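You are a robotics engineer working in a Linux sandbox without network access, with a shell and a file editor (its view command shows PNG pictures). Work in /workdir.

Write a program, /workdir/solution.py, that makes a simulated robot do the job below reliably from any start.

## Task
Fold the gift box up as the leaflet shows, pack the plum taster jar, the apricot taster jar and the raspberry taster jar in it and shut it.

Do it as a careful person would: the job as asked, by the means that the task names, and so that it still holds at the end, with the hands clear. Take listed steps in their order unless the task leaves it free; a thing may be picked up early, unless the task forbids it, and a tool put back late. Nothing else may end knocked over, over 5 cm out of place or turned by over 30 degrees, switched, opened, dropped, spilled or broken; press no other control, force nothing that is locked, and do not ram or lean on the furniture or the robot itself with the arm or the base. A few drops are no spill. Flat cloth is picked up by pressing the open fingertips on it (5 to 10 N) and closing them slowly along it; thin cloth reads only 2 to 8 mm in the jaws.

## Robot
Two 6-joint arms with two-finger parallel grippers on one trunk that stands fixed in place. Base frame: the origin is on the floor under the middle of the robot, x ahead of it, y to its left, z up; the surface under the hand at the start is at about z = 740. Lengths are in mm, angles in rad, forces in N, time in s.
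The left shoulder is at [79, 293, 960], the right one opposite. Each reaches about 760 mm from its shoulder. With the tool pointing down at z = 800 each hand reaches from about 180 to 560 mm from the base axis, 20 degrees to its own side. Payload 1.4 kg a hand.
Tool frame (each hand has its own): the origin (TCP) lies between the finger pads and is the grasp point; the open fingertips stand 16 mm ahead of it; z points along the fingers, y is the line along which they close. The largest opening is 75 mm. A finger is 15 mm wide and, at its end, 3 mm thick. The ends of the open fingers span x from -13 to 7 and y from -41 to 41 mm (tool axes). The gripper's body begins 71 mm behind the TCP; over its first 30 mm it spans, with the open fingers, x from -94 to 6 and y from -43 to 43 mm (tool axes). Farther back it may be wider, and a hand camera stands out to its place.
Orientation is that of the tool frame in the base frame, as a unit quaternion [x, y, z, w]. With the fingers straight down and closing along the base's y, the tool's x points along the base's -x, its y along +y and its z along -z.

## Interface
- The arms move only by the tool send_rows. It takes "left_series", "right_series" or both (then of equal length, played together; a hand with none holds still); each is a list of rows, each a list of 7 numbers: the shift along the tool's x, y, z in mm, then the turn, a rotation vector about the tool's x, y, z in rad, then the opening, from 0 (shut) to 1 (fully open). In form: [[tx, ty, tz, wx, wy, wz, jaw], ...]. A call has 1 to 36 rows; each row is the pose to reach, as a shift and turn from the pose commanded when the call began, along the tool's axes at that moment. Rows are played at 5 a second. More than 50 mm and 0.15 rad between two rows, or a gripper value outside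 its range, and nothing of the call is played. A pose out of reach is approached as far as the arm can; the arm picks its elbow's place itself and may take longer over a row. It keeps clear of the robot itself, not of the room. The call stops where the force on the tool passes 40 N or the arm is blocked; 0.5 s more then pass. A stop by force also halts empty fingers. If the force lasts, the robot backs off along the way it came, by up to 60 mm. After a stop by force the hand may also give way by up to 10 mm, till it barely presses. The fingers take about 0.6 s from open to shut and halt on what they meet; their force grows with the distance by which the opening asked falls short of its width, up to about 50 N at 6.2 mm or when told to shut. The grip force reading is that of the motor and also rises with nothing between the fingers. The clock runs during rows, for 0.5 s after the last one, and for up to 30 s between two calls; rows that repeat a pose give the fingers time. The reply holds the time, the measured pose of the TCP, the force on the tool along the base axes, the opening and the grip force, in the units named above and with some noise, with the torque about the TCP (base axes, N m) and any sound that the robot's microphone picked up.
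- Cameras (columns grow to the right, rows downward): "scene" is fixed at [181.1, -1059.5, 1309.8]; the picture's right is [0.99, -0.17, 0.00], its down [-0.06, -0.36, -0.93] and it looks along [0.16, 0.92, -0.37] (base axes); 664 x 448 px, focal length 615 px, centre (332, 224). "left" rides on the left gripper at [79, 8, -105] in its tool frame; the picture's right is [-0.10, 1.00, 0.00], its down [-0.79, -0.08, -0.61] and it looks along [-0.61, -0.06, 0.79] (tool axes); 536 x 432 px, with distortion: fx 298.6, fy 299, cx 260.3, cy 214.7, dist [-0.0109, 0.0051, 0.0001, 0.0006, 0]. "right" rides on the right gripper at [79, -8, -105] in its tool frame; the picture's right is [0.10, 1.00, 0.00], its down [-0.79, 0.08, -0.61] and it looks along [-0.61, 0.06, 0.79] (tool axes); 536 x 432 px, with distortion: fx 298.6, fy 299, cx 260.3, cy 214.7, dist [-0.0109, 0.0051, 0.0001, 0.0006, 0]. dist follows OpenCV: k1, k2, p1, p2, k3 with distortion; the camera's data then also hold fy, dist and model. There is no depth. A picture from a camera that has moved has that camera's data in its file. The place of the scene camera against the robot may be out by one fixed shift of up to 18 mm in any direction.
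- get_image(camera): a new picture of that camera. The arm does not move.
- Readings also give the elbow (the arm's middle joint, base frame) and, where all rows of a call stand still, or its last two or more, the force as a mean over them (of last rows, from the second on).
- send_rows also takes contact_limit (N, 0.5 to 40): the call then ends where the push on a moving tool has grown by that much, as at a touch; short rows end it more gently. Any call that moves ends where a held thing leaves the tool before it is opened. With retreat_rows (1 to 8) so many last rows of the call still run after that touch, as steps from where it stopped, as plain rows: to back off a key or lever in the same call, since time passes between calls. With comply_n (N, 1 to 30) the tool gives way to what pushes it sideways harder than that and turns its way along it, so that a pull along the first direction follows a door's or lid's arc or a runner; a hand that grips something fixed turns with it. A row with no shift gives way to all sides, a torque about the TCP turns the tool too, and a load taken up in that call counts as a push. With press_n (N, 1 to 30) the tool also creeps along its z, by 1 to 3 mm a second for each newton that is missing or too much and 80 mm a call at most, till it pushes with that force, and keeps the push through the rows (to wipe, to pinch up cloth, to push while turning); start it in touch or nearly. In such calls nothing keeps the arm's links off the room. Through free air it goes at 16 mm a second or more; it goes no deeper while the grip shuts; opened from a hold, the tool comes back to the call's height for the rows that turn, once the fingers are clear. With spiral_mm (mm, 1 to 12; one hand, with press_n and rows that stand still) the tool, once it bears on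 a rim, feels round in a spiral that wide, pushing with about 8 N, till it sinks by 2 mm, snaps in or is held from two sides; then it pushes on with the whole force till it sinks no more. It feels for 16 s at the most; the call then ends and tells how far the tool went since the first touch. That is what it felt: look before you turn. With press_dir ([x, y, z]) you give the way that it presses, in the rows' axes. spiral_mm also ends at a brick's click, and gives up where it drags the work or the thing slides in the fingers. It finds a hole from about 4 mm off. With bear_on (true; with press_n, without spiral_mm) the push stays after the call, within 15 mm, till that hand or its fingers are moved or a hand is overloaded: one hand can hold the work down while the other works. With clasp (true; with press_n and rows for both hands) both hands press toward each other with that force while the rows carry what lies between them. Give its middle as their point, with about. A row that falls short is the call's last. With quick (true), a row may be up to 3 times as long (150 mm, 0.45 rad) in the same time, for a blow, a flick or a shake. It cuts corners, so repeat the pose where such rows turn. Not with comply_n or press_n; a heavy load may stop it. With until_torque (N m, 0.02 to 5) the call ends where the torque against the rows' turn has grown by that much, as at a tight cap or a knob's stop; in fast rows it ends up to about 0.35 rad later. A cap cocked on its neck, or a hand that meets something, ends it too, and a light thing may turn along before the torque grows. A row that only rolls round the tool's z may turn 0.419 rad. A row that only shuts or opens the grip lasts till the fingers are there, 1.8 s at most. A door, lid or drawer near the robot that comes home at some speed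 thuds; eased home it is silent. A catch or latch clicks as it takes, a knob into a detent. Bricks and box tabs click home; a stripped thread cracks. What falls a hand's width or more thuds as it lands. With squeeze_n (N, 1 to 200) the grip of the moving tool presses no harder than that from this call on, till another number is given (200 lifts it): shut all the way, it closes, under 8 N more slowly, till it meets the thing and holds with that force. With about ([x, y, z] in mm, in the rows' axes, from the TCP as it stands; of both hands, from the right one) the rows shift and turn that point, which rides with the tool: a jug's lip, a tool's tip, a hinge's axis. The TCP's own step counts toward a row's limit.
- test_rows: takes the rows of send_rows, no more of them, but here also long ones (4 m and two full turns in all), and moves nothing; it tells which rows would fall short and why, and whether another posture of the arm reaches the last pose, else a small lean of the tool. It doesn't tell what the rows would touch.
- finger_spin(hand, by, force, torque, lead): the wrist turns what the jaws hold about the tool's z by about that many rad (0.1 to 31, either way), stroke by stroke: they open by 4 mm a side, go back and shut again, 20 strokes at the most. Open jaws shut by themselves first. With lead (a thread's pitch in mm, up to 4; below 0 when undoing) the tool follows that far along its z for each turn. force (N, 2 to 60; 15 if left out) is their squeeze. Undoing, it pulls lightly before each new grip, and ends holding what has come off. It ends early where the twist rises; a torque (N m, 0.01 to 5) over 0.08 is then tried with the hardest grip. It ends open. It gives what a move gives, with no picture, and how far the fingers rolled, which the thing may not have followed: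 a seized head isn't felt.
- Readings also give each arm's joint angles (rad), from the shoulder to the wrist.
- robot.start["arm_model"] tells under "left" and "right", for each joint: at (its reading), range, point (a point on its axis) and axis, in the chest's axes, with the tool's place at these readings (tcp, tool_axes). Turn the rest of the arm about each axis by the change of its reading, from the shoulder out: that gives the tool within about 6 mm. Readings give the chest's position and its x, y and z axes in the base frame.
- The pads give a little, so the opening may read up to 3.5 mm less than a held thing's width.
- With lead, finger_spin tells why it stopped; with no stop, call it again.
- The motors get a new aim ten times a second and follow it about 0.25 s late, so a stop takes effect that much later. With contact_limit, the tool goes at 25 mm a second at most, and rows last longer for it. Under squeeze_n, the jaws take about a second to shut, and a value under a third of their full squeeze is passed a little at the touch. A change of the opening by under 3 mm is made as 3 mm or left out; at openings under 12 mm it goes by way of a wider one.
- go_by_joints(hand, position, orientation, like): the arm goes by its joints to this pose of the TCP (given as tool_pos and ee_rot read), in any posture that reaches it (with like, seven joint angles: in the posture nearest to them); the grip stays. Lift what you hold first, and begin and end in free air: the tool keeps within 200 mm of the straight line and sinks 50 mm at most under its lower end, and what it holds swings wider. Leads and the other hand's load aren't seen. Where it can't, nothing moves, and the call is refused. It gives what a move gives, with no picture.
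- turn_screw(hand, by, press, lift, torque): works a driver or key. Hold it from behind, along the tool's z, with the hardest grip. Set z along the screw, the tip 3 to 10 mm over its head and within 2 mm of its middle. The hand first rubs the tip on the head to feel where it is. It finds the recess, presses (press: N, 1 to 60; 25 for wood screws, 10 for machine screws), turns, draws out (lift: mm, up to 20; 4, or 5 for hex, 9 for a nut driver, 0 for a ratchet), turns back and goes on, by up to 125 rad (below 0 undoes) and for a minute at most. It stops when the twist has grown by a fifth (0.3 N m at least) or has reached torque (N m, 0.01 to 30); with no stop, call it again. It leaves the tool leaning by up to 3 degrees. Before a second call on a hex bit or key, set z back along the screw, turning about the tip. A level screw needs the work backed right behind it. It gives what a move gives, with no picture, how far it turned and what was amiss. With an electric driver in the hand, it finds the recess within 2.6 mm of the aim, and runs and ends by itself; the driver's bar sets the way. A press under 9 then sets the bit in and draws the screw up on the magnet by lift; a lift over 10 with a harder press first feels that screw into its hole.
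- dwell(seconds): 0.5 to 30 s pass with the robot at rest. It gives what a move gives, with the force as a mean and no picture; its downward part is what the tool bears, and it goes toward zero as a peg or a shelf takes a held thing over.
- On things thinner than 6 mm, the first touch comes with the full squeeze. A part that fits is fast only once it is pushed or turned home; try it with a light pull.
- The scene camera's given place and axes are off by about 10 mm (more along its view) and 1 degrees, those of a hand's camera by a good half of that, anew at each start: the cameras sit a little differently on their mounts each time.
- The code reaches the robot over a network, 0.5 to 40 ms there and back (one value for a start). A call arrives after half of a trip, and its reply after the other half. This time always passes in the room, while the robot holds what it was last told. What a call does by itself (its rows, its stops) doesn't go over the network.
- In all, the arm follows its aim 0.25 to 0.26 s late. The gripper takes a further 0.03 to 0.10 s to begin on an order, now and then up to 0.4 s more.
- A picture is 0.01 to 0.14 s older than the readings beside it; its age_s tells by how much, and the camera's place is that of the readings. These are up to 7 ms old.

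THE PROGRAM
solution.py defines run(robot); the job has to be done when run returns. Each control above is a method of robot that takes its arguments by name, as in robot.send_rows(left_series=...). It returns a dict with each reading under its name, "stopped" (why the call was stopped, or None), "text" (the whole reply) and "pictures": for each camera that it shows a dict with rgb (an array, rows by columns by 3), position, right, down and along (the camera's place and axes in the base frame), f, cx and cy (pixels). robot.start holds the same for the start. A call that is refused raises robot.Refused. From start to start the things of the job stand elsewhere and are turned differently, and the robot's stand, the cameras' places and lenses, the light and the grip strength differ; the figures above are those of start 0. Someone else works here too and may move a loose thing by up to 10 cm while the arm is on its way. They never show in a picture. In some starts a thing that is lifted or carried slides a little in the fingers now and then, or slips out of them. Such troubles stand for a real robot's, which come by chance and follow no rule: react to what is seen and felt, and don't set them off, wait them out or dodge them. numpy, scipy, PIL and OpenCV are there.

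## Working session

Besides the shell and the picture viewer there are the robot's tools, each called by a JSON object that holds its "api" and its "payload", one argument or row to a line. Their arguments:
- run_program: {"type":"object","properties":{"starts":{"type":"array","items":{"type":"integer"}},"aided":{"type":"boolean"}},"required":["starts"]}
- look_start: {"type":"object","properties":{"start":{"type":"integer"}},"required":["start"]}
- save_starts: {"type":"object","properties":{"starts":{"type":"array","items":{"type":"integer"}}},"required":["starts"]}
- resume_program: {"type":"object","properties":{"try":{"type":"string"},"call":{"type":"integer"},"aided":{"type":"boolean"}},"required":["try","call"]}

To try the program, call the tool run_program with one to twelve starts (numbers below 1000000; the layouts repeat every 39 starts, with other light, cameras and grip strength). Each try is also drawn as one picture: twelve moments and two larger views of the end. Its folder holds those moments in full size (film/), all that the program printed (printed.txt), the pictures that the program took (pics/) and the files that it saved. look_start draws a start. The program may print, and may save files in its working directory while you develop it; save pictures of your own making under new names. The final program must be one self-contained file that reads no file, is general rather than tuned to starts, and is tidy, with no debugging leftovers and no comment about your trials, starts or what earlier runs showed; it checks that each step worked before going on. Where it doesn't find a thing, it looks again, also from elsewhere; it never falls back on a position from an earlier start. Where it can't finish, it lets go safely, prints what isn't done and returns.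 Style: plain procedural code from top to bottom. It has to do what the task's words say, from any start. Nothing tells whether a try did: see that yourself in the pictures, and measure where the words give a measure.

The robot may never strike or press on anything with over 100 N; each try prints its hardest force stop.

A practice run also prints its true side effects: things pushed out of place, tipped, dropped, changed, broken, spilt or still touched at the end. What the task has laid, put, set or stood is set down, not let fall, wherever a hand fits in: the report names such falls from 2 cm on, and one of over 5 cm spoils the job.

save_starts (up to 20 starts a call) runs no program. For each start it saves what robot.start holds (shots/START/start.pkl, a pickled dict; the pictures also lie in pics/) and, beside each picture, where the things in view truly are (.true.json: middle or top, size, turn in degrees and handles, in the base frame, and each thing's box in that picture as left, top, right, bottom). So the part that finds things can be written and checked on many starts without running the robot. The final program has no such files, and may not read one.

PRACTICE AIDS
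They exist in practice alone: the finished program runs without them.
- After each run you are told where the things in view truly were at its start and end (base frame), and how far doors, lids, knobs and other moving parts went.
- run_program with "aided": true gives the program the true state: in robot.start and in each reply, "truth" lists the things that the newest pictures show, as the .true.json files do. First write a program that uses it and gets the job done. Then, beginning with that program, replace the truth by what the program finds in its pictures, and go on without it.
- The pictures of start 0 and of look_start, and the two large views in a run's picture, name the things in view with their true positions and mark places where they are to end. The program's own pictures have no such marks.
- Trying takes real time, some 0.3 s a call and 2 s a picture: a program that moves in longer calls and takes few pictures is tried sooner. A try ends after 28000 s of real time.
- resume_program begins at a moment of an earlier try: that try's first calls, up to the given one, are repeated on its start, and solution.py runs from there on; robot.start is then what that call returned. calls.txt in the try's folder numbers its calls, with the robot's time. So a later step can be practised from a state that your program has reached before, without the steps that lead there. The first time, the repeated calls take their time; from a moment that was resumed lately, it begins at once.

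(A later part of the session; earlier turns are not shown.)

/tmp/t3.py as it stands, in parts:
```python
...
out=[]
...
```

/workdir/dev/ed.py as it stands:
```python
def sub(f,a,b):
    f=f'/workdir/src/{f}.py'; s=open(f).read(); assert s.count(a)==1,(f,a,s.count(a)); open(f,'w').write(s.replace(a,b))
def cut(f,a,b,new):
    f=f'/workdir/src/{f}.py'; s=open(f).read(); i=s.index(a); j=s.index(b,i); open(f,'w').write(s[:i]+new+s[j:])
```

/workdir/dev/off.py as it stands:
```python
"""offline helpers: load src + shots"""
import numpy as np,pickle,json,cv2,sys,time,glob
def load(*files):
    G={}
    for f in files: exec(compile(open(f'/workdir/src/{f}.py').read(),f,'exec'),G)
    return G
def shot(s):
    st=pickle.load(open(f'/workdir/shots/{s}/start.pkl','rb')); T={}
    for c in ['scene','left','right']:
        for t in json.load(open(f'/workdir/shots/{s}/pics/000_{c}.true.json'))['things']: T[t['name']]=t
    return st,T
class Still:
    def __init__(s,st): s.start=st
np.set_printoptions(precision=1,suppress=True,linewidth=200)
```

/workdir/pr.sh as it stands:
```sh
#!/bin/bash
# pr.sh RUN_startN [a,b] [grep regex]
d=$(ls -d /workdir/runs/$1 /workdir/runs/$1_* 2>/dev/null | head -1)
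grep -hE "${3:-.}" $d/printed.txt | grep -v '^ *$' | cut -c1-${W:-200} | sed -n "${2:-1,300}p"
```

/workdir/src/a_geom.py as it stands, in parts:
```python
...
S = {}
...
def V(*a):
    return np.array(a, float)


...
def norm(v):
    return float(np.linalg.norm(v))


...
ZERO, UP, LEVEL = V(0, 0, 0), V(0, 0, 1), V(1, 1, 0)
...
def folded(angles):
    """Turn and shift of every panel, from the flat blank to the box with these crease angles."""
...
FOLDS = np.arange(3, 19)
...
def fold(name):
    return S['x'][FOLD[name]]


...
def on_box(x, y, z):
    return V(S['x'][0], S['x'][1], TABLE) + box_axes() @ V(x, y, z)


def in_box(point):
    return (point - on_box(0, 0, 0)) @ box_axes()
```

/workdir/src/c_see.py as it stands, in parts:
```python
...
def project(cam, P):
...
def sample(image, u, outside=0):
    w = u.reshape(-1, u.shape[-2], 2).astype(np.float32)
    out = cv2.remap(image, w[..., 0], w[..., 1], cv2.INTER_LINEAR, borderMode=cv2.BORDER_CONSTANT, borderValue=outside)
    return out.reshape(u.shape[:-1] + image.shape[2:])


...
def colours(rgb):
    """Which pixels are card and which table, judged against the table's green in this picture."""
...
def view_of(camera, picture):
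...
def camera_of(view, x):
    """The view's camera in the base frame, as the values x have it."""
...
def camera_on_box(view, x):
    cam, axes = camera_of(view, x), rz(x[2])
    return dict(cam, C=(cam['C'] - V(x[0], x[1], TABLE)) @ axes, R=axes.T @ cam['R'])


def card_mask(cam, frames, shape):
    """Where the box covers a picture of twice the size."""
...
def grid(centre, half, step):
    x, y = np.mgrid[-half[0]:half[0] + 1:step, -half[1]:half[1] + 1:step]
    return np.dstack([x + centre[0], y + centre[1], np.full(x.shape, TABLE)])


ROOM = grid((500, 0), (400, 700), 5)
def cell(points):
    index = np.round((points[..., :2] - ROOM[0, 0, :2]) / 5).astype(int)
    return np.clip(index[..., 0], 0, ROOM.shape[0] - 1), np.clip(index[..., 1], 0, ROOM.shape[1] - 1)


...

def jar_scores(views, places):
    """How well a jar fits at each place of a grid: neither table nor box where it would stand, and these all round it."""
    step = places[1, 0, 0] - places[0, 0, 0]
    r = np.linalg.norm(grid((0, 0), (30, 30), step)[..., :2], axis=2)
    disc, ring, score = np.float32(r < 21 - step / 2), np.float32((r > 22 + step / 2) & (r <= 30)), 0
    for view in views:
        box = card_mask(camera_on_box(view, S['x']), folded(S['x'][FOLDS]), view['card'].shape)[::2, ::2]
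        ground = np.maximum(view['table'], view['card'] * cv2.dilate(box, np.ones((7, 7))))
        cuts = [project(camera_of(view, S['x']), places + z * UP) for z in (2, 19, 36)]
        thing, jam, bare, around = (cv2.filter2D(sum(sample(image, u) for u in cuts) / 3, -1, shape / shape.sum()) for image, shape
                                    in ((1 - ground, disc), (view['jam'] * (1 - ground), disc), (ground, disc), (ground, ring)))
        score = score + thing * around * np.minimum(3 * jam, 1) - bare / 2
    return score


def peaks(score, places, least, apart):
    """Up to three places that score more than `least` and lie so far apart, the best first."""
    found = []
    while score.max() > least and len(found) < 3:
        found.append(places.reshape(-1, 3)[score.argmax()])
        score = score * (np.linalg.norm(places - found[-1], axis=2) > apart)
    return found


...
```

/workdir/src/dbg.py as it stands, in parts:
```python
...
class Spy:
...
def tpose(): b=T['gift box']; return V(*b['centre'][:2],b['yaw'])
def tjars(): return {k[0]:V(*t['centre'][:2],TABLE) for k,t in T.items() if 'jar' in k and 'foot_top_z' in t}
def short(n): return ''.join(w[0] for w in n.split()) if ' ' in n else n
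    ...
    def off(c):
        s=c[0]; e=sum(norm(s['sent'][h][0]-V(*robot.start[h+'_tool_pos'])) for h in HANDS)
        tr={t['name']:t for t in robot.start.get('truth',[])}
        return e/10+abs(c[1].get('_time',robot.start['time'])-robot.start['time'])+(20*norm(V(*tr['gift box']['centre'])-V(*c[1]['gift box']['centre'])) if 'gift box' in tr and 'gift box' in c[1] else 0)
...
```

```bash
cd /workdir; cp -r src bak/src088; python3 sm.py 088 | cut -c1-260; ./pr.sh 088_start41 | sed -n '/clear_the/,/place_blank/p;/pack_jars/,$p' | cut -c1-200
```

```text
== 088_start39 |find_ever#0 |clear_the#10 Pl Pl Pr |place_bla#54 d d |raise_lon#73 pl pr llr fbwr ffwl |centre_bo#149 cbr |fold_ears#158 pl pr lfse rfse dwir |fold_side#211 rrs rrs rlwt lrs lrs llwt |pack_jars#291 cbl pl Pl pl Pl r Pl pr Pr pr Pr |fold_wing#38
     #358 STOP row 6 (right hand): the held thing left the tool; the commanded pose
     The box is folded, packed and shut.
     end t=819 real=1400 box=[418 -12 -90] pjar=[400 23 761] ajar=[431 -12 761] rjar=[398 -51 761] front=89 tuck=88 back=90 lid=91 lo=90 ro=90 rw=90 lw=90
== 088_start40 |find_ever#0 |clear_the#10 Pr Pl |place_bla#41 d d |raise_lon#61 pr pl lll fbwl ffwr |centre_bo#137 cbl |fold_ears#146 pl pr lfse rfse dwir |fold_side#199 rrs rrs rlwt lrs lrs llwt |pack_jars#280 cbl pl Pl pl Pl r Pl pr Pr |fold_wing#355 fwhr fw
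     The box is folded, packed and shut.
     end t=782 real=1337 box=[416 -10 -90] pjar=[428 -12 761] ajar=[393 25 761] rjar=[394 -49 761] front=90 tuck=89 back=91 lid=91 ro=90 lo=90 rw=90 lw=90
== 088_start41 |find_ever#0 |clear_the#10 Pr Pl Pl |place_bla#54 d d d |raise_lon#85 pr pr pl lll fbwl ffwr |centre_bo#171 cbl |fold_ears#180 pl pr lfse rfse dwir |fold_side#233 rrs rrs rlwt lrs lrs llwt |pack_jars#307 cbl pl Pl pl Pl! pr Pr
     Not done: packing the jars, folding the lid's wings, shutting the lid
     end t=651 real=1219 box=[406 -15 -90] pjar=[586 417 758] ajar=[425 -18 761] rjar=[387 -52 761] front=89 tuck=13 back=88 lid=-1 ro=90 lo=90
== 088_start43 |find_ever#0 |clear_the#10 Pl Pl Pr |place_bla#54 d d |raise_lon#74 pr pl lll fbwl ffwr |centre_bo#150 cbl |fold_ears#159 pl pr lfse rfse dwir |fold_side#212 rrs rrs rlwt lrs lrs llwt |pack_jars#289 cbr pl Pl pl Pl r Pl pr Pr |fold_wing#364 fwhr
     The box is folded, packed and shut.
     end t=791 real=1306 box=[415 -22 -88] pjar=[428 -24 761] ajar=[392 13 761] rjar=[391 -62 761] front=89 tuck=88 back=91 lid=91 ro=89 lo=90 rw=90 lw=90
== 088_start45 |find_ever#0 |clear_the#10 Pr Pl Pl |place_bla#54 d d d |raise_lon#82 pl pl pr llr fbwr ffwl |centre_bo#168 cbr |fold_ears#177 pl pr lfse rfse dwir |fold_side#230 rrs rrs rlwt lrs lrs llwt |pack_jars#310 cbl pl Pl pl Pl pr Pr |fold_wing#373 fwhr
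     The box is folded, packed and shut.
     end t=819 real=1281 box=[416 -12 -92] pjar=[436 -13 761] ajar=[394 25 761] rjar=[394 -45 761] front=89 tuck=88 back=90 lid=91 ro=90 lo=90 rw=90 lw=90
== 088_start48 |find_ever#0 |clear_the#10 Pl Pr Pl |place_bla#54 d d d |raise_lon#85 pr pl lll fbwl ffwr |centre_bo#161 cbl |fold_ears#170 pl pr lfse rfse dwir |fold_side#223 rrs rrs rlwt lrs lrs llwt |pack_jars#309 cbl pl Pl pl Pl pr Pr |fold_wing#372 fwhr fw
     The box is folded, packed and shut.
     end t=811 real=1375 box=[416 -9 -90] pjar=[430 -11 761] ajar=[397 26 761] rjar=[398 -46 761] front=90 tuck=88 back=90 lid=91 ro=90 lo=90 rw=90 lw=90
== 088_start49 |find_ever#0 |clear_the#10 Pl Pr Pl |place_bla#58 d d |raise_lon#77 pl pr llr fbwr ffwl |centre_bo#153 cbr |fold_ears#162 pl pr pr lfse rfse dwir dwir |fold_side#242 rrs rrs rlwt lrs lrs llwt |pack_jars#327 pl Pl pl Pl pr Pr |fold_wing#405 fwhr 
     The box is folded, packed and shut.
     end t=830 real=1321 box=[434 -23 -88] pjar=[450 -24 761] ajar=[409 10 761] rjar=[417 -60 761] front=89 tuck=88 back=90 lid=91 lo=90 rw=90 ro=89 lw=90
== 088_start50 |find_ever#0 |clear_the#10 Pl Pr Pl |place_bla#66 d d d |raise_lon#97 pl pr llr fbwr ffwl |centre_bo#173 cbr |fold_ears#182 pl pr lfse rfse dwir |fold_side#235 rrs rrs rlwt lrs lrs llwt |pack_jars#312 cbl pl Pl pl Pl pr Pr |fold_wing#379 fwhr fw
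     The box is folded, packed and shut.
     end t=802 real=1287 box=[419 -16 -90] pjar=[437 -17 761] ajar=[396 19 761] rjar=[399 -50 761] front=89 tuck=88 back=90 lid=91 lo=90 ro=89 rw=90 lw=90
== 088_start51 |find_ever#0 |clear_the#10 Pl Pl Pr |place_bla#54 d d |raise_lon#75 pl pl pr llr fbwr ffwl |centre_bo#161 cbr |fold_ears#170 pl pr lfse rfse dwir |fold_side#223 rrs rrs rlwt lrs lrs llwt |pack_jars#300 cbr pl Pl pl Pl pr Pr |fold_wing#363 fwhr f
     The box is folded, packed and shut.
     end t=800 real=1363 box=[414 -13 -90] pjar=[394 24 761] ajar=[427 -11 761] rjar=[394 -48 761] front=90 tuck=88 back=90 lid=91 lo=90 rw=90 ro=90 lw=90
== 088_start53 |find_ever#0 |clear_the#10 Pr Pl! Pl |place_bla#52 d d |raise_lon#74 pr pl lll fbwl ffwr |centre_bo#150 cbl cbl |fold_ears#168 pl HALT pr lfse rfse dwir |fold_side#227 rrs rrs rlwt lrs lrs llwt |pack_jars#304 pl Pl pl Pl pr Pr |fold_wing#358 fwh
     #172 STOP row 19 (left hand): the force on the tool passed its limit at 40 N (t
     The box is folded, packed and shut.
     end t=783 real=1247 box=[432 -15 -90] pjar=[446 -18 761] ajar=[411 18 761] rjar=[416 -53 761] front=89 tuck=88 back=90 lid=91 ro=90 lo=90 rw=90 lw=90
== 088_start58 |find_ever#0 |clear_the#10 Pl Pr Pl |place_bla#54 d d d |raise_lon#84 pl pr llr fbwr ffwl |centre_bo#160 cbr |fold_ears#169 pl pr lfse rfse dwir |fold_side#222 rrs rrs rlwt lrs lrs llwt |pack_jars#299 cbl pl Pl pl Pl pr Pr |fold_wing#362 fwhr fw
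     The box is folded, packed and shut.
     end t=794 real=1335 box=[411 -12 -91] pjar=[422 -12 761] ajar=[390 22 761] rjar=[389 -47 761] front=90 tuck=89 back=90 lid=91 lo=90 ro=90 rw=90 lw=90
== 088_start64 |find_ever#0 |clear_the#10 Pl Pr Pl |place_bla#54 d d |raise_lon#73 pl pr pr llr fbwr ffwl |centre_bo#159 cbr |fold_ears#168 pl pr lfse rfse dwir dwir |fold_side#232 rrs rrs rlwt lrs lrs llwt |pack_jars#309 cbl pl Pl pl Pl pr Pr |fold_wing#372 f
     The box is folded, packed and shut.
     end t=822 real=1356 box=[410 -20 -91] pjar=[431 -20 761] ajar=[390 16 761] rjar=[392 -53 761] front=89 tuck=88 back=90 lid=91 lo=89 rw=90 ro=90 lw=90
#10 === clear_the_room t=8 real=15
#14 jars [475 -305]e5 [495 250]e5 [575 205]e9
#17 jar [473 -302 740] [475 -305 740]
#19 picked r tip[265 -91 33] err[-2 -2 -2] op42 rjar=[475 -301 759]
#20 carried r tip[373 -145 33] err[1 -3 0] op42 rjar=[480 -424 759]
#27 jars [495 250]e5 [575 205]e9 [480 -425]e1 rjar=[481 -424 758]
#30 jar [495 250 740] [495 250 740]
#32 picked l tip[-205 196 33] err[0 -2 -2] op42 pjar=[490 247 759]
#33 carried l tip[-354 283 33] err[-2 -1 0] op42 pjar=[495 418 759]
#40 jars [575 205]e9 [480 -425]e1 [500 420]e5 pjar=[495 418 758]
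#43 jar [575 199 740] [575 205 740]
#45 picked l tip[-119 245 37] err[2 2 2] op42 ajar=[570 197 759]
#46 carried l tip[-441 218 35] err[-2 0 2] op42 ajar=[394 463 759]
#53 jars [400 465]e6 [480 -425]e1 [500 420]e5 ajar=[394 463 758]
#54 === place_blank t=71 real=105
#307 === pack_jars t=651 real=1036
#307 > carry_box l 
#309 gripped l tip[-42 -59 26] err[-2 -2 -2] op2 box=[427 -28 -89]
#310 turned l tip[-56 -79 27] err[-1 -1 -2] op2 box=[406 -15 -90] tilt=1
#315 seen 816 de[-0.8 -0.8 -0.3] | tilt=0
#320 jars [400 465]e6 [480 -430]e6 [495 420]e2
#321 > pack l 
#323 jar [390 465 740] [400 465 740]
#325 picked l tip[-480 -18 36] err[0 2 1] op42 ajar=[394 463 759]
#326 carried l tip[1 18 40] err[1 1 4] op42 ajar=[425 -19 761]
#328 open l tip[0 17 37] err[0 0 1] op51
#333 seen 814 de[-0.8 -0.7 -0.3] | ajar=[425 -18 761]
#334 packed [((0, 17), ([2., 17]))]
#338 jars [480 -430]e6 [495 420]e2
#339 > pack l 
#341 jar [496 422 740] [495 420 740]
#343 picked l tip[-438 87 36] err[-1 1 1] op0 pjar=[586 417 758]
#349 seen 805 de[-0.8 -0.7 -0.3] |
#350 packed [((0, 17), ([2., 17]))]
#366 jars [480 -425]e1
#367 > pack r 
#369 jar [474 -428 740] [480 -425 740]
#371 picked r tip[412 69 35] err[1 1 0] op42 rjar=[480 -425 759]
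#372 carried r tip[38 -22 40] err[0 0 4] op42 rjar=[388 -52 763]t4
#374 open r tip[39 -22 38] err[1 0 2] op51 rjar=[388 -50 761]
#379 seen 805 de[-0.8 -0.7 -0.4] | rjar=[387 -52 761]
#380 packed [((38, -22), ([36., -21])), ((0, 17), ([3., 17]))]
#396 jars 
Not done: packing the jars, folding the lid's wings, shutting the lid
#397 end real=1219
```

```bash
cd /workdir; ls runs/088_start41/pics | tail -30 | tr '\n' ' '; cat mont.py; cat > /tmp/t5.py <<'E'
exec(open('dev/off.py').read())
import zlib
G=load('a_geom','b_move','c_see','d_prep'); globals().update(G)
d='runs/088_start41'
L=pickle.load(open(d+'/log.pkl','rb')); ST=pickle.load(open(d+'/states.pkl','rb'))
S.update(pickle.loads(zlib.decompress(ST[max(ST)]))[0])
print(S['near'],S['far'],S['vacant'],S['room'][cell(V(586,417,0))],S['free'][cell(V(586,417,0))])
fs=sorted(glob.glob(d+'/pics/*.png'))[-12:]
ims=[]
for f in fs:
    pic=json.load(open(f[:-4]+'.json')); pic['rgb']=cv2.imread(f)[...,::-1].copy(); c=f[:-4].split('_')[-1]
    pic=pic.get('camera',pic) if 'position' not in pic else pic
    if 'position' not in pic: print(pic.keys())
    v=view_of(c,pic); sc=jar_scores([v],ROOM); k=np.linalg.norm(ROOM-V(586,417,740),axis=2)<20
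    u=project(camera_of(v,S['x']),V(586,417,758)); print(f,round(sc[k].max(),2),u)
    im=pic['rgb'][...,::-1].copy(); cv2.circle(im,tuple(u.astype(int).tolist()),25,(0,0,255),1); ims.append(cv2.resize(im,(536,400)))
cv2.imwrite('/tmp/a.jpg',np.vstack([np.hstack(ims[i:i+3]) for i in (0,3,6,9)]))
E
python3 /tmp/t5.py
```

```text
416_scene.json 416_scene.png 417_left.json 417_left.png 418_right.json 418_right.png 421_scene.json 421_scene.png 422_left.json 422_left.png 423_right.json 423_right.png 425_scene.json 425_scene.png 426_left.json 426_left.png 427_right.json 427_right.png 429_scene.json 429_scene.png 430_left.json 430_left.png 431_right.json 431_right.png 433_scene.json 433_scene.png 434_left.json 434_left.png 435_right.json 435_right.png """montage of a run's pics: mont.py RUN H name[:x0,y0,x1,y1] ... (name = glob or index)"""
import sys,glob,cv2,numpy as np
d=(glob.glob(f'/workdir/runs/{sys.argv[1]}')+glob.glob(f'/workdir/runs/{sys.argv[1]}_*'))[0]; ims=[]; H=int(sys.argv[2])
for a in sys.argv[3:]:
    n,*c=a.split(':'); fs=sorted(glob.glob(d+'/pics/*.png')); f=fs[int(n)] if n.lstrip('-').isdigit() else (glob.glob(d+'/'+n)+glob.glob(d+'/pics/'+n+'*.png')+glob.glob(d+'/film/'+n+'*.png'))[0]
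    im=cv2.imread(f)
    if c: x0,y0,x1,y1=map(int,c[0].split(',')); im=im[y0:y1,x0:x1]
    im=cv2.resize(im,None,fx=H/im.shape[0],fy=H/im.shape[0],interpolation=cv2.INTER_CUBIC)[:H]
    ims.append(np.clip(255*(im/255.)**.7,0,255).astype(np.uint8))
rows=[[]]
for im in ims:
    if sum(i.shape[1] for i in rows[-1])+im.shape[1]>1400: rows.append([])
    rows[-1].append(im)
rows=[np.hstack(r) for r in rows]; W=max(r.shape[1] for r in rows)
cv2.imwrite('/tmp/a.jpg',np.vstack([np.pad(r,((0,0),(0,W-r.shape[1]),(0,0))) for r in rows]))
285.0 765.0 [] 315.0 1
runs/088_start41/pics/421_scene.png -0.35 [311.7 183.4]
runs/088_start41/pics/422_left.png 0.49 [320.9 163.4]
runs/088_start41/pics/423_right.png 0.0 [662.6 213.8]
runs/088_start41/pics/425_scene.png -0.36 [311.7 183.4]
runs/088_start41/pics/426_left.png 0.21 [336.9 298.4]
runs/088_start41/pics/427_right.png 0.0 [665.9 333.4]
runs/088_start41/pics/429_scene.png -0.35 [311.7 183.4]
runs/088_start41/pics/430_left.png 0.53 [256.3 233.4]
runs/088_start41/pics/431_right.png 0.0 [1075.8   87.3]
runs/088_start41/pics/433_scene.png -0.35 [311.7 183.4]
runs/088_start41/pics/434_left.png 0.49 [412.6 211.6]
runs/088_start41/pics/435_right.png 0.06 [480.5 328.6]
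```

View /tmp/a.jpg

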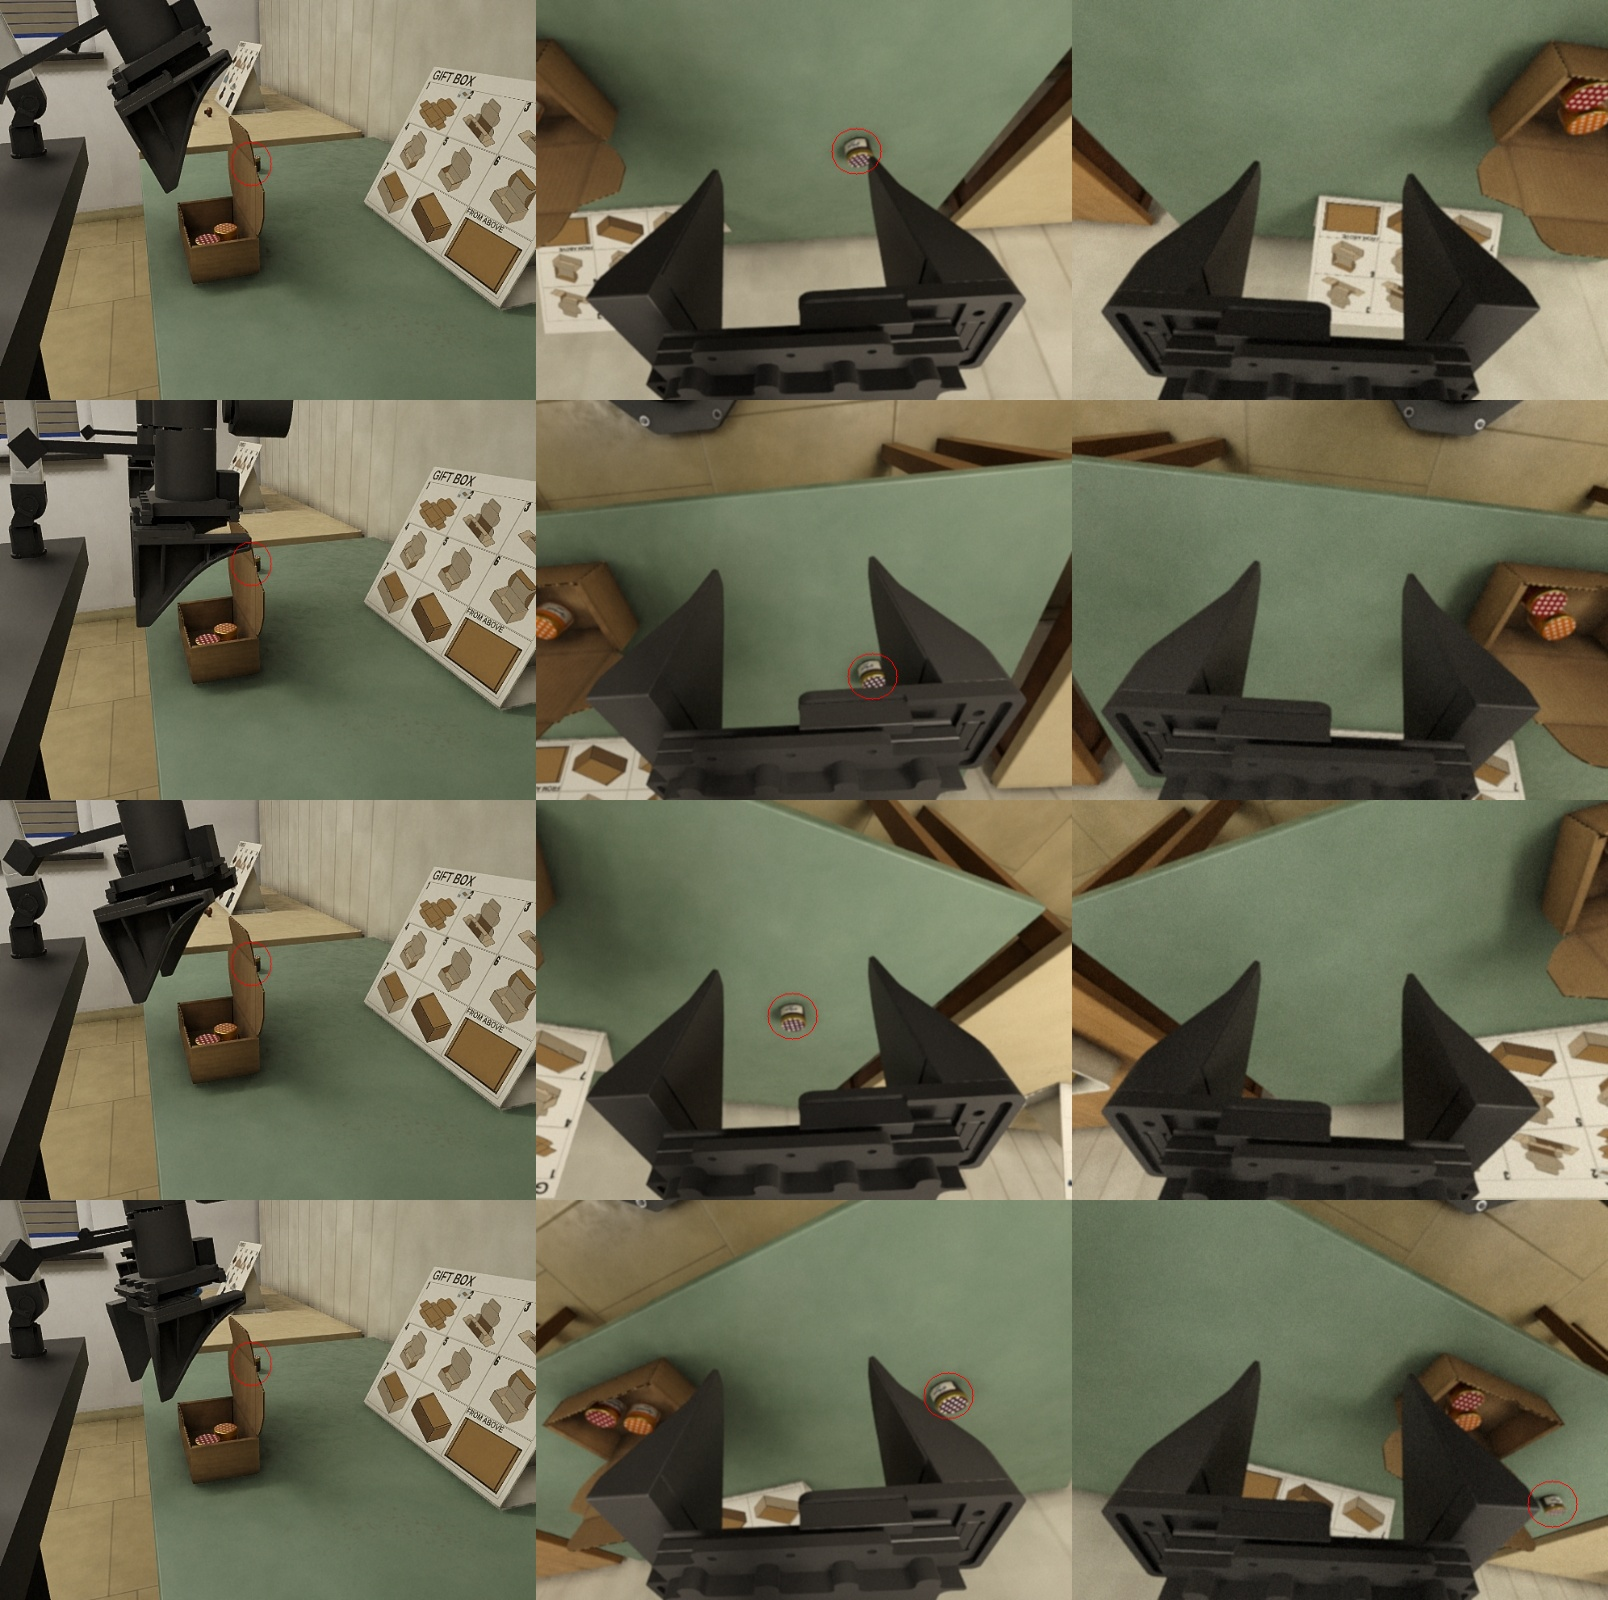

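```bash
cd /workdir; cat > /tmp/e.py <<'E'
exec(open('dev/ed.py').read())
cut('c_see',"def jar_scores(","def peaks(",'''def jar_scores(views, places):
    """How well a jar fits at each place of a grid: neither table nor box where it would stand, and these all round it."""
    step = places[1, 0, 0] - places[0, 0, 0]
    r = np.linalg.norm(grid((0, 0), (30, 30), step)[..., :2], axis=2)
    disc, ring, score = np.float32(r < 21 - step / 2), np.float32((r > 22 + step / 2) & (r <= 30)), 0
    for view in views:
        cam = camera_of(view, S['x'])
        box = card_mask(camera_on_box(view, S['x']), folded(S['x'][FOLDS]), view['card'].shape)[::2, ::2]
        box = np.float32(cv2.dilate(box, np.ones((7, 7))))
        ground = np.maximum(view['table'], view['card'] * box)
        behind = (np.linalg.norm(places - cam['C'], axis=2) > norm(on_box(0, 0, 0) - cam['C'])) & (fold('back') > 45)
        cuts = [project(cam, places + z * UP) for z in (2, 19, 36)]

        def share(image, shape, hides):
            seen = sum(sample(image, u) - hides * sample(image * box, u) for u in cuts) / 3
            return cv2.filter2D(np.float32(seen), -1, shape / shape.sum())

        thing, jam, bare = (share(image, disc, behind) for image in (1 - ground, view['jam'] * (1 - ground), ground))
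        score = score + thing * share(ground, ring, 0) * np.minimum(3 * jam, 1) - bare / 2
    return score


''')
E
cp src/c_see.py /tmp/c_old.py; python3 /tmp/e.py; cat > /tmp/t6.py <<'E'
exec(open('dev/off.py').read())
import zlib
G=load('a_geom','b_move','c_see','d_prep'); globals().update(G)
new=jar_scores; src=open('/tmp/c_old.py').read(); exec(src[src.index('def jar_scores'):src.index('def peaks')]); old=jar_scores
ds=sorted(glob.glob('runs/07[69]_*')+glob.glob('runs/08[018]_*'))[int(sys.argv[1])::2]; out=[]
for d in ds:
    try: L=pickle.load(open(d+'/log.pkl','rb')); ST=pickle.load(open(d+'/states.pkl','rb'))
    except Exception: continue
    for e in L:
        if e['kind']!='jars' or e['n']<150: continue
        S.update(pickle.loads(zlib.decompress(ST[max(k for k in ST if k<=e['n'])]))[0]); S.update(e['S'])
        views=[dict(v,**colours(v['rgb'])) for v in e['views']]
        tj=[V(*t['centre'][:2],740) for k,t in e['truth'].items() if 'jar' in k and 'foot_top_z' in t]
        tj=[j for j in tj if (abs(in_box(j))[:2]>V(100,55)).any()]
        w=(np.abs(in_box(ROOM)) > V(120, 76, 1)).any(2) & (ROOM[..., 0] > S['near'] + 10) & (S['room'] > 15)
        row=[d[5:],e['n']]
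        for f in (old,new):
            sc=f(views,ROOM)*w; D=[np.linalg.norm(ROOM-j,axis=2) for j in tj]
            far=np.all([x>60 for x in D],axis=0) if tj else w
            row+=[min([sc[x<20].max() for x in D],default=9),(sc*far).max()]
        row.append(ROOM.reshape(-1,3)[(sc*far).argmax()][:2]); out.append(row)
    del L
pickle.dump(out,open(f'/tmp/js{sys.argv[1]}.pkl','wb'))
E
python3 /tmp/t6.py 0 & python3 /tmp/t6.py 1; wait; python3 - <<'E'
import pickle,numpy as np
O=pickle.load(open('/tmp/js0.pkl','rb'))+pickle.load(open('/tmp/js1.pkl','rb')); A=np.array([r[2:6] for r in O],float); print(len(O))
for q in (0,2,10,50,90,98,100): print(q,np.percentile(A,q,axis=0).round(2))
for r in O:
    if r[4]<.5 or r[5]>.25: print(r[0],r[1],np.round(r[2:6],2),r[6])
E
```

```text
211
0 [-0.13  0.1   0.02  0.1 ]
2 [0.02 0.11 0.23 0.12]
10 [0.47 0.13 0.49 0.14]
50 [0.56 0.15 0.56 0.16]
90 [0.96 0.39 0.95 0.42]
98 [1.1  0.45 1.1  0.49]
100 [1.18 0.46 1.18 0.5 ]
076_start16 303 [0.96 0.44 0.84 0.49] [ 480. -625.]
076_start16 321 [0.97 0.46 0.87 0.49] [ 480. -625.]
076_start16 339 [0.96 0.46 0.88 0.49] [ 480. -625.]
076_start4 280 [0.53 0.34 0.53 0.37] [ 850. -675.]
076_start4 298 [0.53 0.34 0.53 0.38] [ 850. -675.]
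076_start4 316 [0.71 0.34 0.71 0.37] [ 850. -675.]
076_start8 311 [0.92 0.23 0.92 0.26] [ 590. -695.]
076_start8 329 [0.92 0.25 0.92 0.27] [ 590. -695.]
079_start15 283 [0.47 0.16 0.47 0.16] [675. 610.]
079_start23 303 [0.53 0.34 0.53 0.34] [ 810. -665.]
079_start23 321 [0.52 0.34 0.52 0.35] [ 810. -665.]
079_start23 339 [0.51 0.33 0.51 0.34] [ 810. -665.]
079_start25 277 [0.86 0.36 0.86 0.38] [ 655. -610.]
079_start25 295 [0.85 0.37 0.85 0.38] [ 650. -610.]
079_start25 313 [0.84 0.36 0.84 0.37] [ 650. -610.]
079_start27 298 [0.55 0.26 0.55 0.26] [325. 435.]
079_start27 332 [0.55 0.27 0.55 0.27] [325. 435.]
079_start27 349 [0.54 0.26 0.54 0.26] [325. 435.]
079_start27 366 [0.54 0.26 0.54 0.26] [325. 435.]
079_start27 383 [0.56 0.26 0.56 0.26] [325. 435.]
079_start27 400 [0.55 0.25 0.55 0.25] [325. 435.]
079_start27 434 [0.55 0.26 0.55 0.26] [325. 435.]
081_start46 326 [0.53 0.43 0.53 0.44] [ 640. -615.]
081_start46 344 [0.53 0.43 0.53 0.45] [ 635. -615.]
081_start46 362 [0.53 0.44 0.53 0.45] [ 635. -615.]
088_start45 323 [0.55 0.24 0.55 0.26] [ 475. -695.]
088_start49 343 [0.58 0.39 0.84 0.42] [ 830. -700.]
088_start49 373 [0.68 0.39 0.94 0.41] [ 825. -700.]
076_start11 292 [0.53 0.32 0.53 0.34] [ 575. -620.]
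076_start11 310 [0.93 0.33 0.93 0.34] [ 575. -620.]
076_start11 328 [0.93 0.32 0.93 0.34] [ 575. -620.]
076_start15 286 [0.48 0.15 0.48 0.15] [680. 610.]
076_start15 300 [0.48 0.15 0.48 0.15] [630. 610.]
076_start15 314 [0.49 0.15 0.49 0.15] [665. 610.]
076_start15 328 [0.49 0.15 0.49 0.15] [675. 610.]
076_start15 342 [0.49 0.15 0.49 0.15] [625. 610.]
076_start15 356 [0.47 0.16 0.47 0.16] [635. 610.]
076_start15 370 [0.49 0.15 0.49 0.15] [625. 610.]
076_start15 384 [0.49 0.16 0.49 0.16] [680. 610.]
079_start18 267 [0.53 0.27 0.53 0.27] [ 745. -340.]
079_start18 305 [0.56 0.25 0.56 0.25] [ 745. -340.]
079_start21 334 [0.76 0.25 0.76 0.25] [ 605. -700.]
079_start26 304 [-0.13  0.11  0.02  0.11] [445. 605.]
079_start26 334 [-0.12  0.12  0.37  0.12] [440. 605.]
079_start30 287 [0.6  0.45 0.6  0.47] [ 655. -615.]
079_start30 305 [0.65 0.44 0.65 0.46] [ 655. -610.]
079_start30 323 [1.   0.43 1.   0.47] [ 655. -610.]
080_start19 348 [0.5  0.15 0.5  0.15] [ 810. -620.]
080_start19 366 [0.47 0.15 0.47 0.15] [ 775. -615.]
080_start19 384 [0.49 0.15 0.49 0.15] [ 495. -615.]
080_start34 319 [0.77 0.23 0.77 0.29] [695. -65.]
080_start34 337 [0.76 0.21 0.76 0.27] [695. -65.]
081_start50 319 [0.25 0.45 0.25 0.5 ] [ 595. -615.]
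081_start50 337 [0.25 0.45 0.25 0.49] [ 595. -615.]
081_start50 355 [0.21 0.45 0.21 0.48] [ 540. -615.]
081_start50 369 [0.22 0.46 0.22 0.49] [ 540. -615.]
081_start50 383 [0.23 0.46 0.23 0.49] [ 535. -615.]
081_start50 397 [0.25 0.45 0.25 0.49] [ 595. -615.]
081_start50 411 [0.22 0.45 0.22 0.48] [ 535. -615.]
081_start50 425 [0.24 0.44 0.24 0.48] [ 595. -615.]
081_start50 439 [0.27 0.44 0.27 0.48] [ 540. -615.]
081_start50 453 [0.27 0.46 0.27 0.49] [ 540. -615.]
088_start43 302 [0.85 0.32 0.85 0.36] [ 405. -660.]
088_start43 320 [0.84 0.32 0.84 0.34] [ 405. -655.]
088_start43 350 [0.86 0.36 0.86 0.36] [ 500. -655.]
088_start50 329 [0.61 0.35 0.61 0.37] [ 550. -615.]
088_start50 347 [1.02 0.43 1.02 0.48] [ 550. -615.]
088_start50 365 [0.99 0.44 0.99 0.47] [ 550. -615.]
```

```bash
cd /workdir; ./pr.sh 088_start53 | sed -n '/clear_the/,/place_blank/p;/centre_box/,/fold_side_ears/p' | cut -c1-220; echo; ./pr.sh 088_start49 | sed -n '/fold_ears/,/pack_jars/p' | cut -c1-200 | head -90
```

```text
#10 === clear_the_room t=9 real=15
#14 jars [435 -190]e1 [435 505]e10 [655 345]e4
#17 jar [434 -189 740] [435 -190 740]
#19 picked r tip[-184 -238 35] err[-2 2 0] op42 rjar=[435 -189 759]
#20 carried r tip[-308 -435 35] err[-3 -1 2] op42 rjar=[442 -423 759]
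#27 jars [435 505]e10 [655 345]e4 [440 -420]e4 rjar=[442 -423 758]
#30 jar [666 349 740] [655 345 740]
#32 picked l tip[309 81 37] err[0 0 2] op0 ajar=[647 414 758]
#38 jars [435 505]e10 [645 415]e2 [440 -420]e4
#41 jar [653 426 740] [645 415 740]
#43 picked l tip[341 151 37] err[0 -1 2] op42 ajar=[647 413 758]
#44 carried l tip[246 210 34] err[0 1 1] op42 ajar=[537 409 758]
#51 jars [435 505]e10 [535 415]e6 [440 -425]e3
#52 === place_blank t=68 real=91
#150 === centre_box t=278 real=420
#150 > carry_box l 
#152 gripped l tip[-43 -57 24] err[-3 0 -4] op2 box=[387 -17 -1]
#153 turned l tip[-18 21 37] err[13 -14 8] op3 box=[424 -38 -89] tilt=6 ro=6
#158 seen 876 de[-3 3 -0.2] | box=[425 -40 -89] tilt=0 ro=1
#159 > carry_box l 
#161 gripped l tip[-43 -59 24] err[-3 -2 -4] op2 box=[418 -41 -90] front=91 back=81
#162 turned l tip[-63 -68 27] err[0 0 -2] op2 box=[407 -23 -91] tilt=1 front=89
#167 seen 876 de[-3.1 2.9 -0 ] | tilt=0
#168 === fold_ears t=328 real=482
#168 > prise l 
#171 shut l tip[-156 -4 3] err[-6 -4 3] op62 box=[407 -20 -91]
#172 ! l tip[-157 -6 4] err[0 0 0] op54 box=[408 -19 -92] li=7 STOP row 19 (left hand): the force on the tool passed its limit at 40 N (t
#172 HALT STOP row 19 (left hand): the force on the tool passed its limit at 40 N (t
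#181 seen 875 de[-3.4 2.9 0.7] lt-4 li+3 | box=[408 -20 -92]
#184 > prise r 
#187 shut r tip[155 -4 1] err[5 -4 1] op60 box=[408 -24 -91]
#188 rolled r tip[151 -6 -4] err[1 -6 -4] op50 box=[408 -22 -91] ri=45
#193 seen 864 de[-3.4 4 -0.1] lt-3 rt+3 ri-5 | box=[409 -20 -91] ri=18
#194 > l fold_side_ears 

#162 === fold_ears t=302 real=447
#162 > prise l 
#165 shut l tip[-155 -4 2] err[-5 -4 2] op61 box=[413 -1 -90] lo=-0
#167 rolled l tip[-152 -5 -4] err[-2 -5 -4] op49 box=[412 -2 -90] li=19
#172 seen 824 de[2 3.5 0.1] lt+4 li-6 |
#175 > prise r 
#178 shut r tip[154 -6 1] err[4 -6 1] op61 box=[412 -6 -90]
#179 rolled r tip[147 -8 -4] err[-3 -8 -4] op49 ri=7
#184 seen 822 de[2.2 4.3 0.3] lt+4 li-7 rt-6 ri+4 |
#185 > prise r 
#188 shut r tip[154 -4 1] err[4 -4 1] op60 box=[413 -10 -90]
#190 rolled r tip[147 -3 -5] err[-3 -3 -5] op48 box=[412 -11 -89] ri=23
#195 seen 791 de[2.3 4.4 1 ] lt+4 li-8 rt+5 ri-8 | box=[412 -10 -90]
#198 > l fold_side_ears 
#199 hold r tip[45 -16 0] err[0 -8 0] op0 box=[412 -9 -90]
#200 ear l tip[-60 -46 16] err[-1 -5 0] op0 front=82 lfe=168
#202 ear l tip[-58 47 22] err[0 4 4] op0 back=73 lfe=87 lbe=163
#208 seen 788 de[1.4 3.4 0.9] lfe-6 lt+4 li-8 rt+5 ri-8 | box=[413 -9 -90] lbe=84
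#209 > r fold_side_ears 
#210 hold l tip[-53 -13 0] err[-8 -5 0] op0 box=[414 -13 -89]
#211 ear r tip[60 -48 17] err[1 -6 0] op0 box=[414 -14 -89] rfe=171
#213 ear r tip[58 48 21] err[0 3 2] op0 rfe=89 rbe=165
#219 seen 782 de[1.8 3.9 0.1] lfe-6 lt+4 li-8 rfe-10 rt+5 ri-8 GROSS | rbe=85
#220 > draw_walls_in r
#222 in r tip[98 -8 47] err[-1 -8 2] op30 box=[423 -14 -89] front=92 back=84 rfe=92
#224 in r tip[100 -8 49] err[1 -8 4] op30 box=[430 -11 -89] back=82 rfe=88
#230 seen 760 de[2.3 3.7 -0.1] lfe-6 lt+4 li-9 rfe-9 rt+5 ri-8 | box=[431 -11 -88] front=89
#231 > draw_walls_in r
#233 in r tip[97 0 50] err[-2 0 5] op30 box=[425 -12 -89] back=92 lid=-3 rbe=88 rw=-5
#235 in r tip[99 -2 48] err[0 -2 3] op30 box=[421 -12 -89] rbe=85 rw=-3
#241 seen 783 de[2.3 4.1 0 ] lfe-6 lt+4 li-9 rfe-11 rt+5 ri-8 | box=[421 -12 -88] back=85 lid=-1 rw=-1
#242 === fold_sides t=486 real=689
#242 > r raise_side
#243 hold l tip[-56 -15 0] err[-11 -7 0] op0 box=[423 -17 -88]
#244 under r tip[198 0 2] err[2 0 0] op40
#245 97 r tip[97 -2 92] err[-2 -2 -1] op40 rbe=88 ro=80 rt=6 ri=33
#251 seen 750 de[2.6 4.1 0.2] lfe-6 lt+4 li-9 rfe-11 rt+9 ri-11 GROSS | rbe=85 ro=37 rt=1 ri=24
#252 > r roll_side
#253 hold l tip[-53 -13 1] err[-8 -5 1] op0 box=[424 -21 -88] back=83
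#255 ridge r tip[88 -14 42] err[5 -12 -11] op34 rbe=89 ro=89 rt=89 ri=45
#256 c r tip[84 -12 19] err[2 -10 -3] op22 rfe=90 ri=74
#257 pinch 26.6 r tip[99 -10 34] err[4 -8 -2] op9 rt=70 ri=110
#258 open r tip[97 -6 35] err[2 -4 -1] op15
#260 pinch 8.8 r tip[99 -6 35] err[4 -4 -1] op9 box=[425 -21 -88]
#261 slid r tip[99 -19 11] err[4 -23 -22] op9 box=[424 -21 -88] back=86 rt=82 ri=98 SOUND click, click
#263 open r tip[100 -11 19] err[5 -9 3] op15
#264 back r tip[88 -5 54] err[6 -3 -4] op31 box=[425 -21 -88] back=88 rt=80
#265 set r tip[82 -14 38] err[2 -12 -13] op45 rt=85 ri=94
#271 seen 793 de[1.6 3.6 0.4] lfe-6 lt+4 li-9 rfe-9 rbe-8 rt+6 ri-6 | tuck=12
#272 > r level_wall_top
#273 hold l tip[-55 -14 1] err[-10 -6 1] op0 box=[426 -26 -88]
#275 set r tip[82 -12 37] err[2 -10 -14] op45 rt=89 ri=90
#281 seen 790 de[1.9 3.7 0.6] lfe-6 lt+4 li-9 rt+3 |
#282 > l raise_side
#283 hold r tip[45 -15 0] err[0 -7 0] op0
#284 under l tip[-197 -1 2] err[-1 -1 1] op39
#285 97 l tip[-98 -3 93] err[2 -3 0] op39 lo=77 lt=7 li=31
#291 seen 811 de[2 3.8 0.6] lfe-6 lt+5 li-7 rt+3 | lo=36 lt=1 li=20
#292 > l roll_side
#293 hold r tip[47 -14 -1] err[2 -6 -1] op0
#295 ridge l tip[-86 -11 41] err[-3 -9 -12] op34 lfe=90 lbe=90 lo=90 lt=99 li=28
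#296 c l tip[-81 -6 21] err[1 -4 -1] op23 li=62
#297 pinch 9.7 l tip[-92 -4 35] err[3 -2 -1] op22 lt=94 li=67
#298 slid l tip[-95 -12 21] err[0 -16 -12] op22 li=69
#301 open l tip[-95 -5 24] err[0 -3 -1] op15 box=[427 -24 -88] lt=79 li=100
#303 pinch 10.9 l tip[-96 -4 35] err[-1 -2 -1] op9 SOUND click, click
#304 slid l tip[-101 -13 12] err[-6 -17 -21] op9 lt=87 li=93
#306 open l tip[-99 -8 17] err[-4 -6 2] op15
#307 back l tip[-86 -5 54] err[-4 -3 -4] op30
#308 set l tip[-81 -14 38] err[-1 -12 -13] op45 lt=95 li=85
#314 seen 798 de[1.9 3.8 0.4] lfe-9 lbe-4 lt-17 li+6 rt+3 GROSS | lid=-3
#317 > l level_wall_top
#318 hold r tip[44 -13 0] err[-1 -5 0] op0
#320 set l tip[-81 -12 37] err[-1 -10 -14] op44
#326 seen 797 de[2.6 4.1 0.4] rt+3 |
#327 === pack_jars t=675 real=1001
```

```bash
cd /workdir; cat > /tmp/t7.py <<'E'
exec(open('dev/off.py').read())
import zlib
G=load('a_geom','b_move','c_see','d_prep'); globals().update(G)
O=pickle.load(open('/tmp/js0.pkl','rb'))+pickle.load(open('/tmp/js1.pkl','rb'))
ims=[]
for d in sorted({r[0] for r in O if r[5]>.3})+['079_start26','088_start41','079_start18']:
    ST=pickle.load(open(f'runs/{d}/states.pkl','rb')); S.update(pickle.loads(zlib.decompress(ST[max(ST)]))[0])
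    im=cv2.cvtColor(S['free']*200,cv2.COLOR_GRAY2BGR)
    for r in O:
        if r[0]==d and r[5]>.25: i,j=cell(np.r_[r[6],0]); cv2.circle(im,(int(j),int(i)),3,(0,0,255),-1)
    cv2.putText(im,d,(5,12),0,.4,(0,255,0)); ims.append(im)
ims+=[ims[0]*0]*(-len(ims)%4)
cv2.imwrite('/tmp/a.jpg',np.vstack([np.hstack(ims[i:i+4]) for i in range(0,len(ims),4)]))
E
python3 /tmp/t7.py
```

```text
(no output)
```

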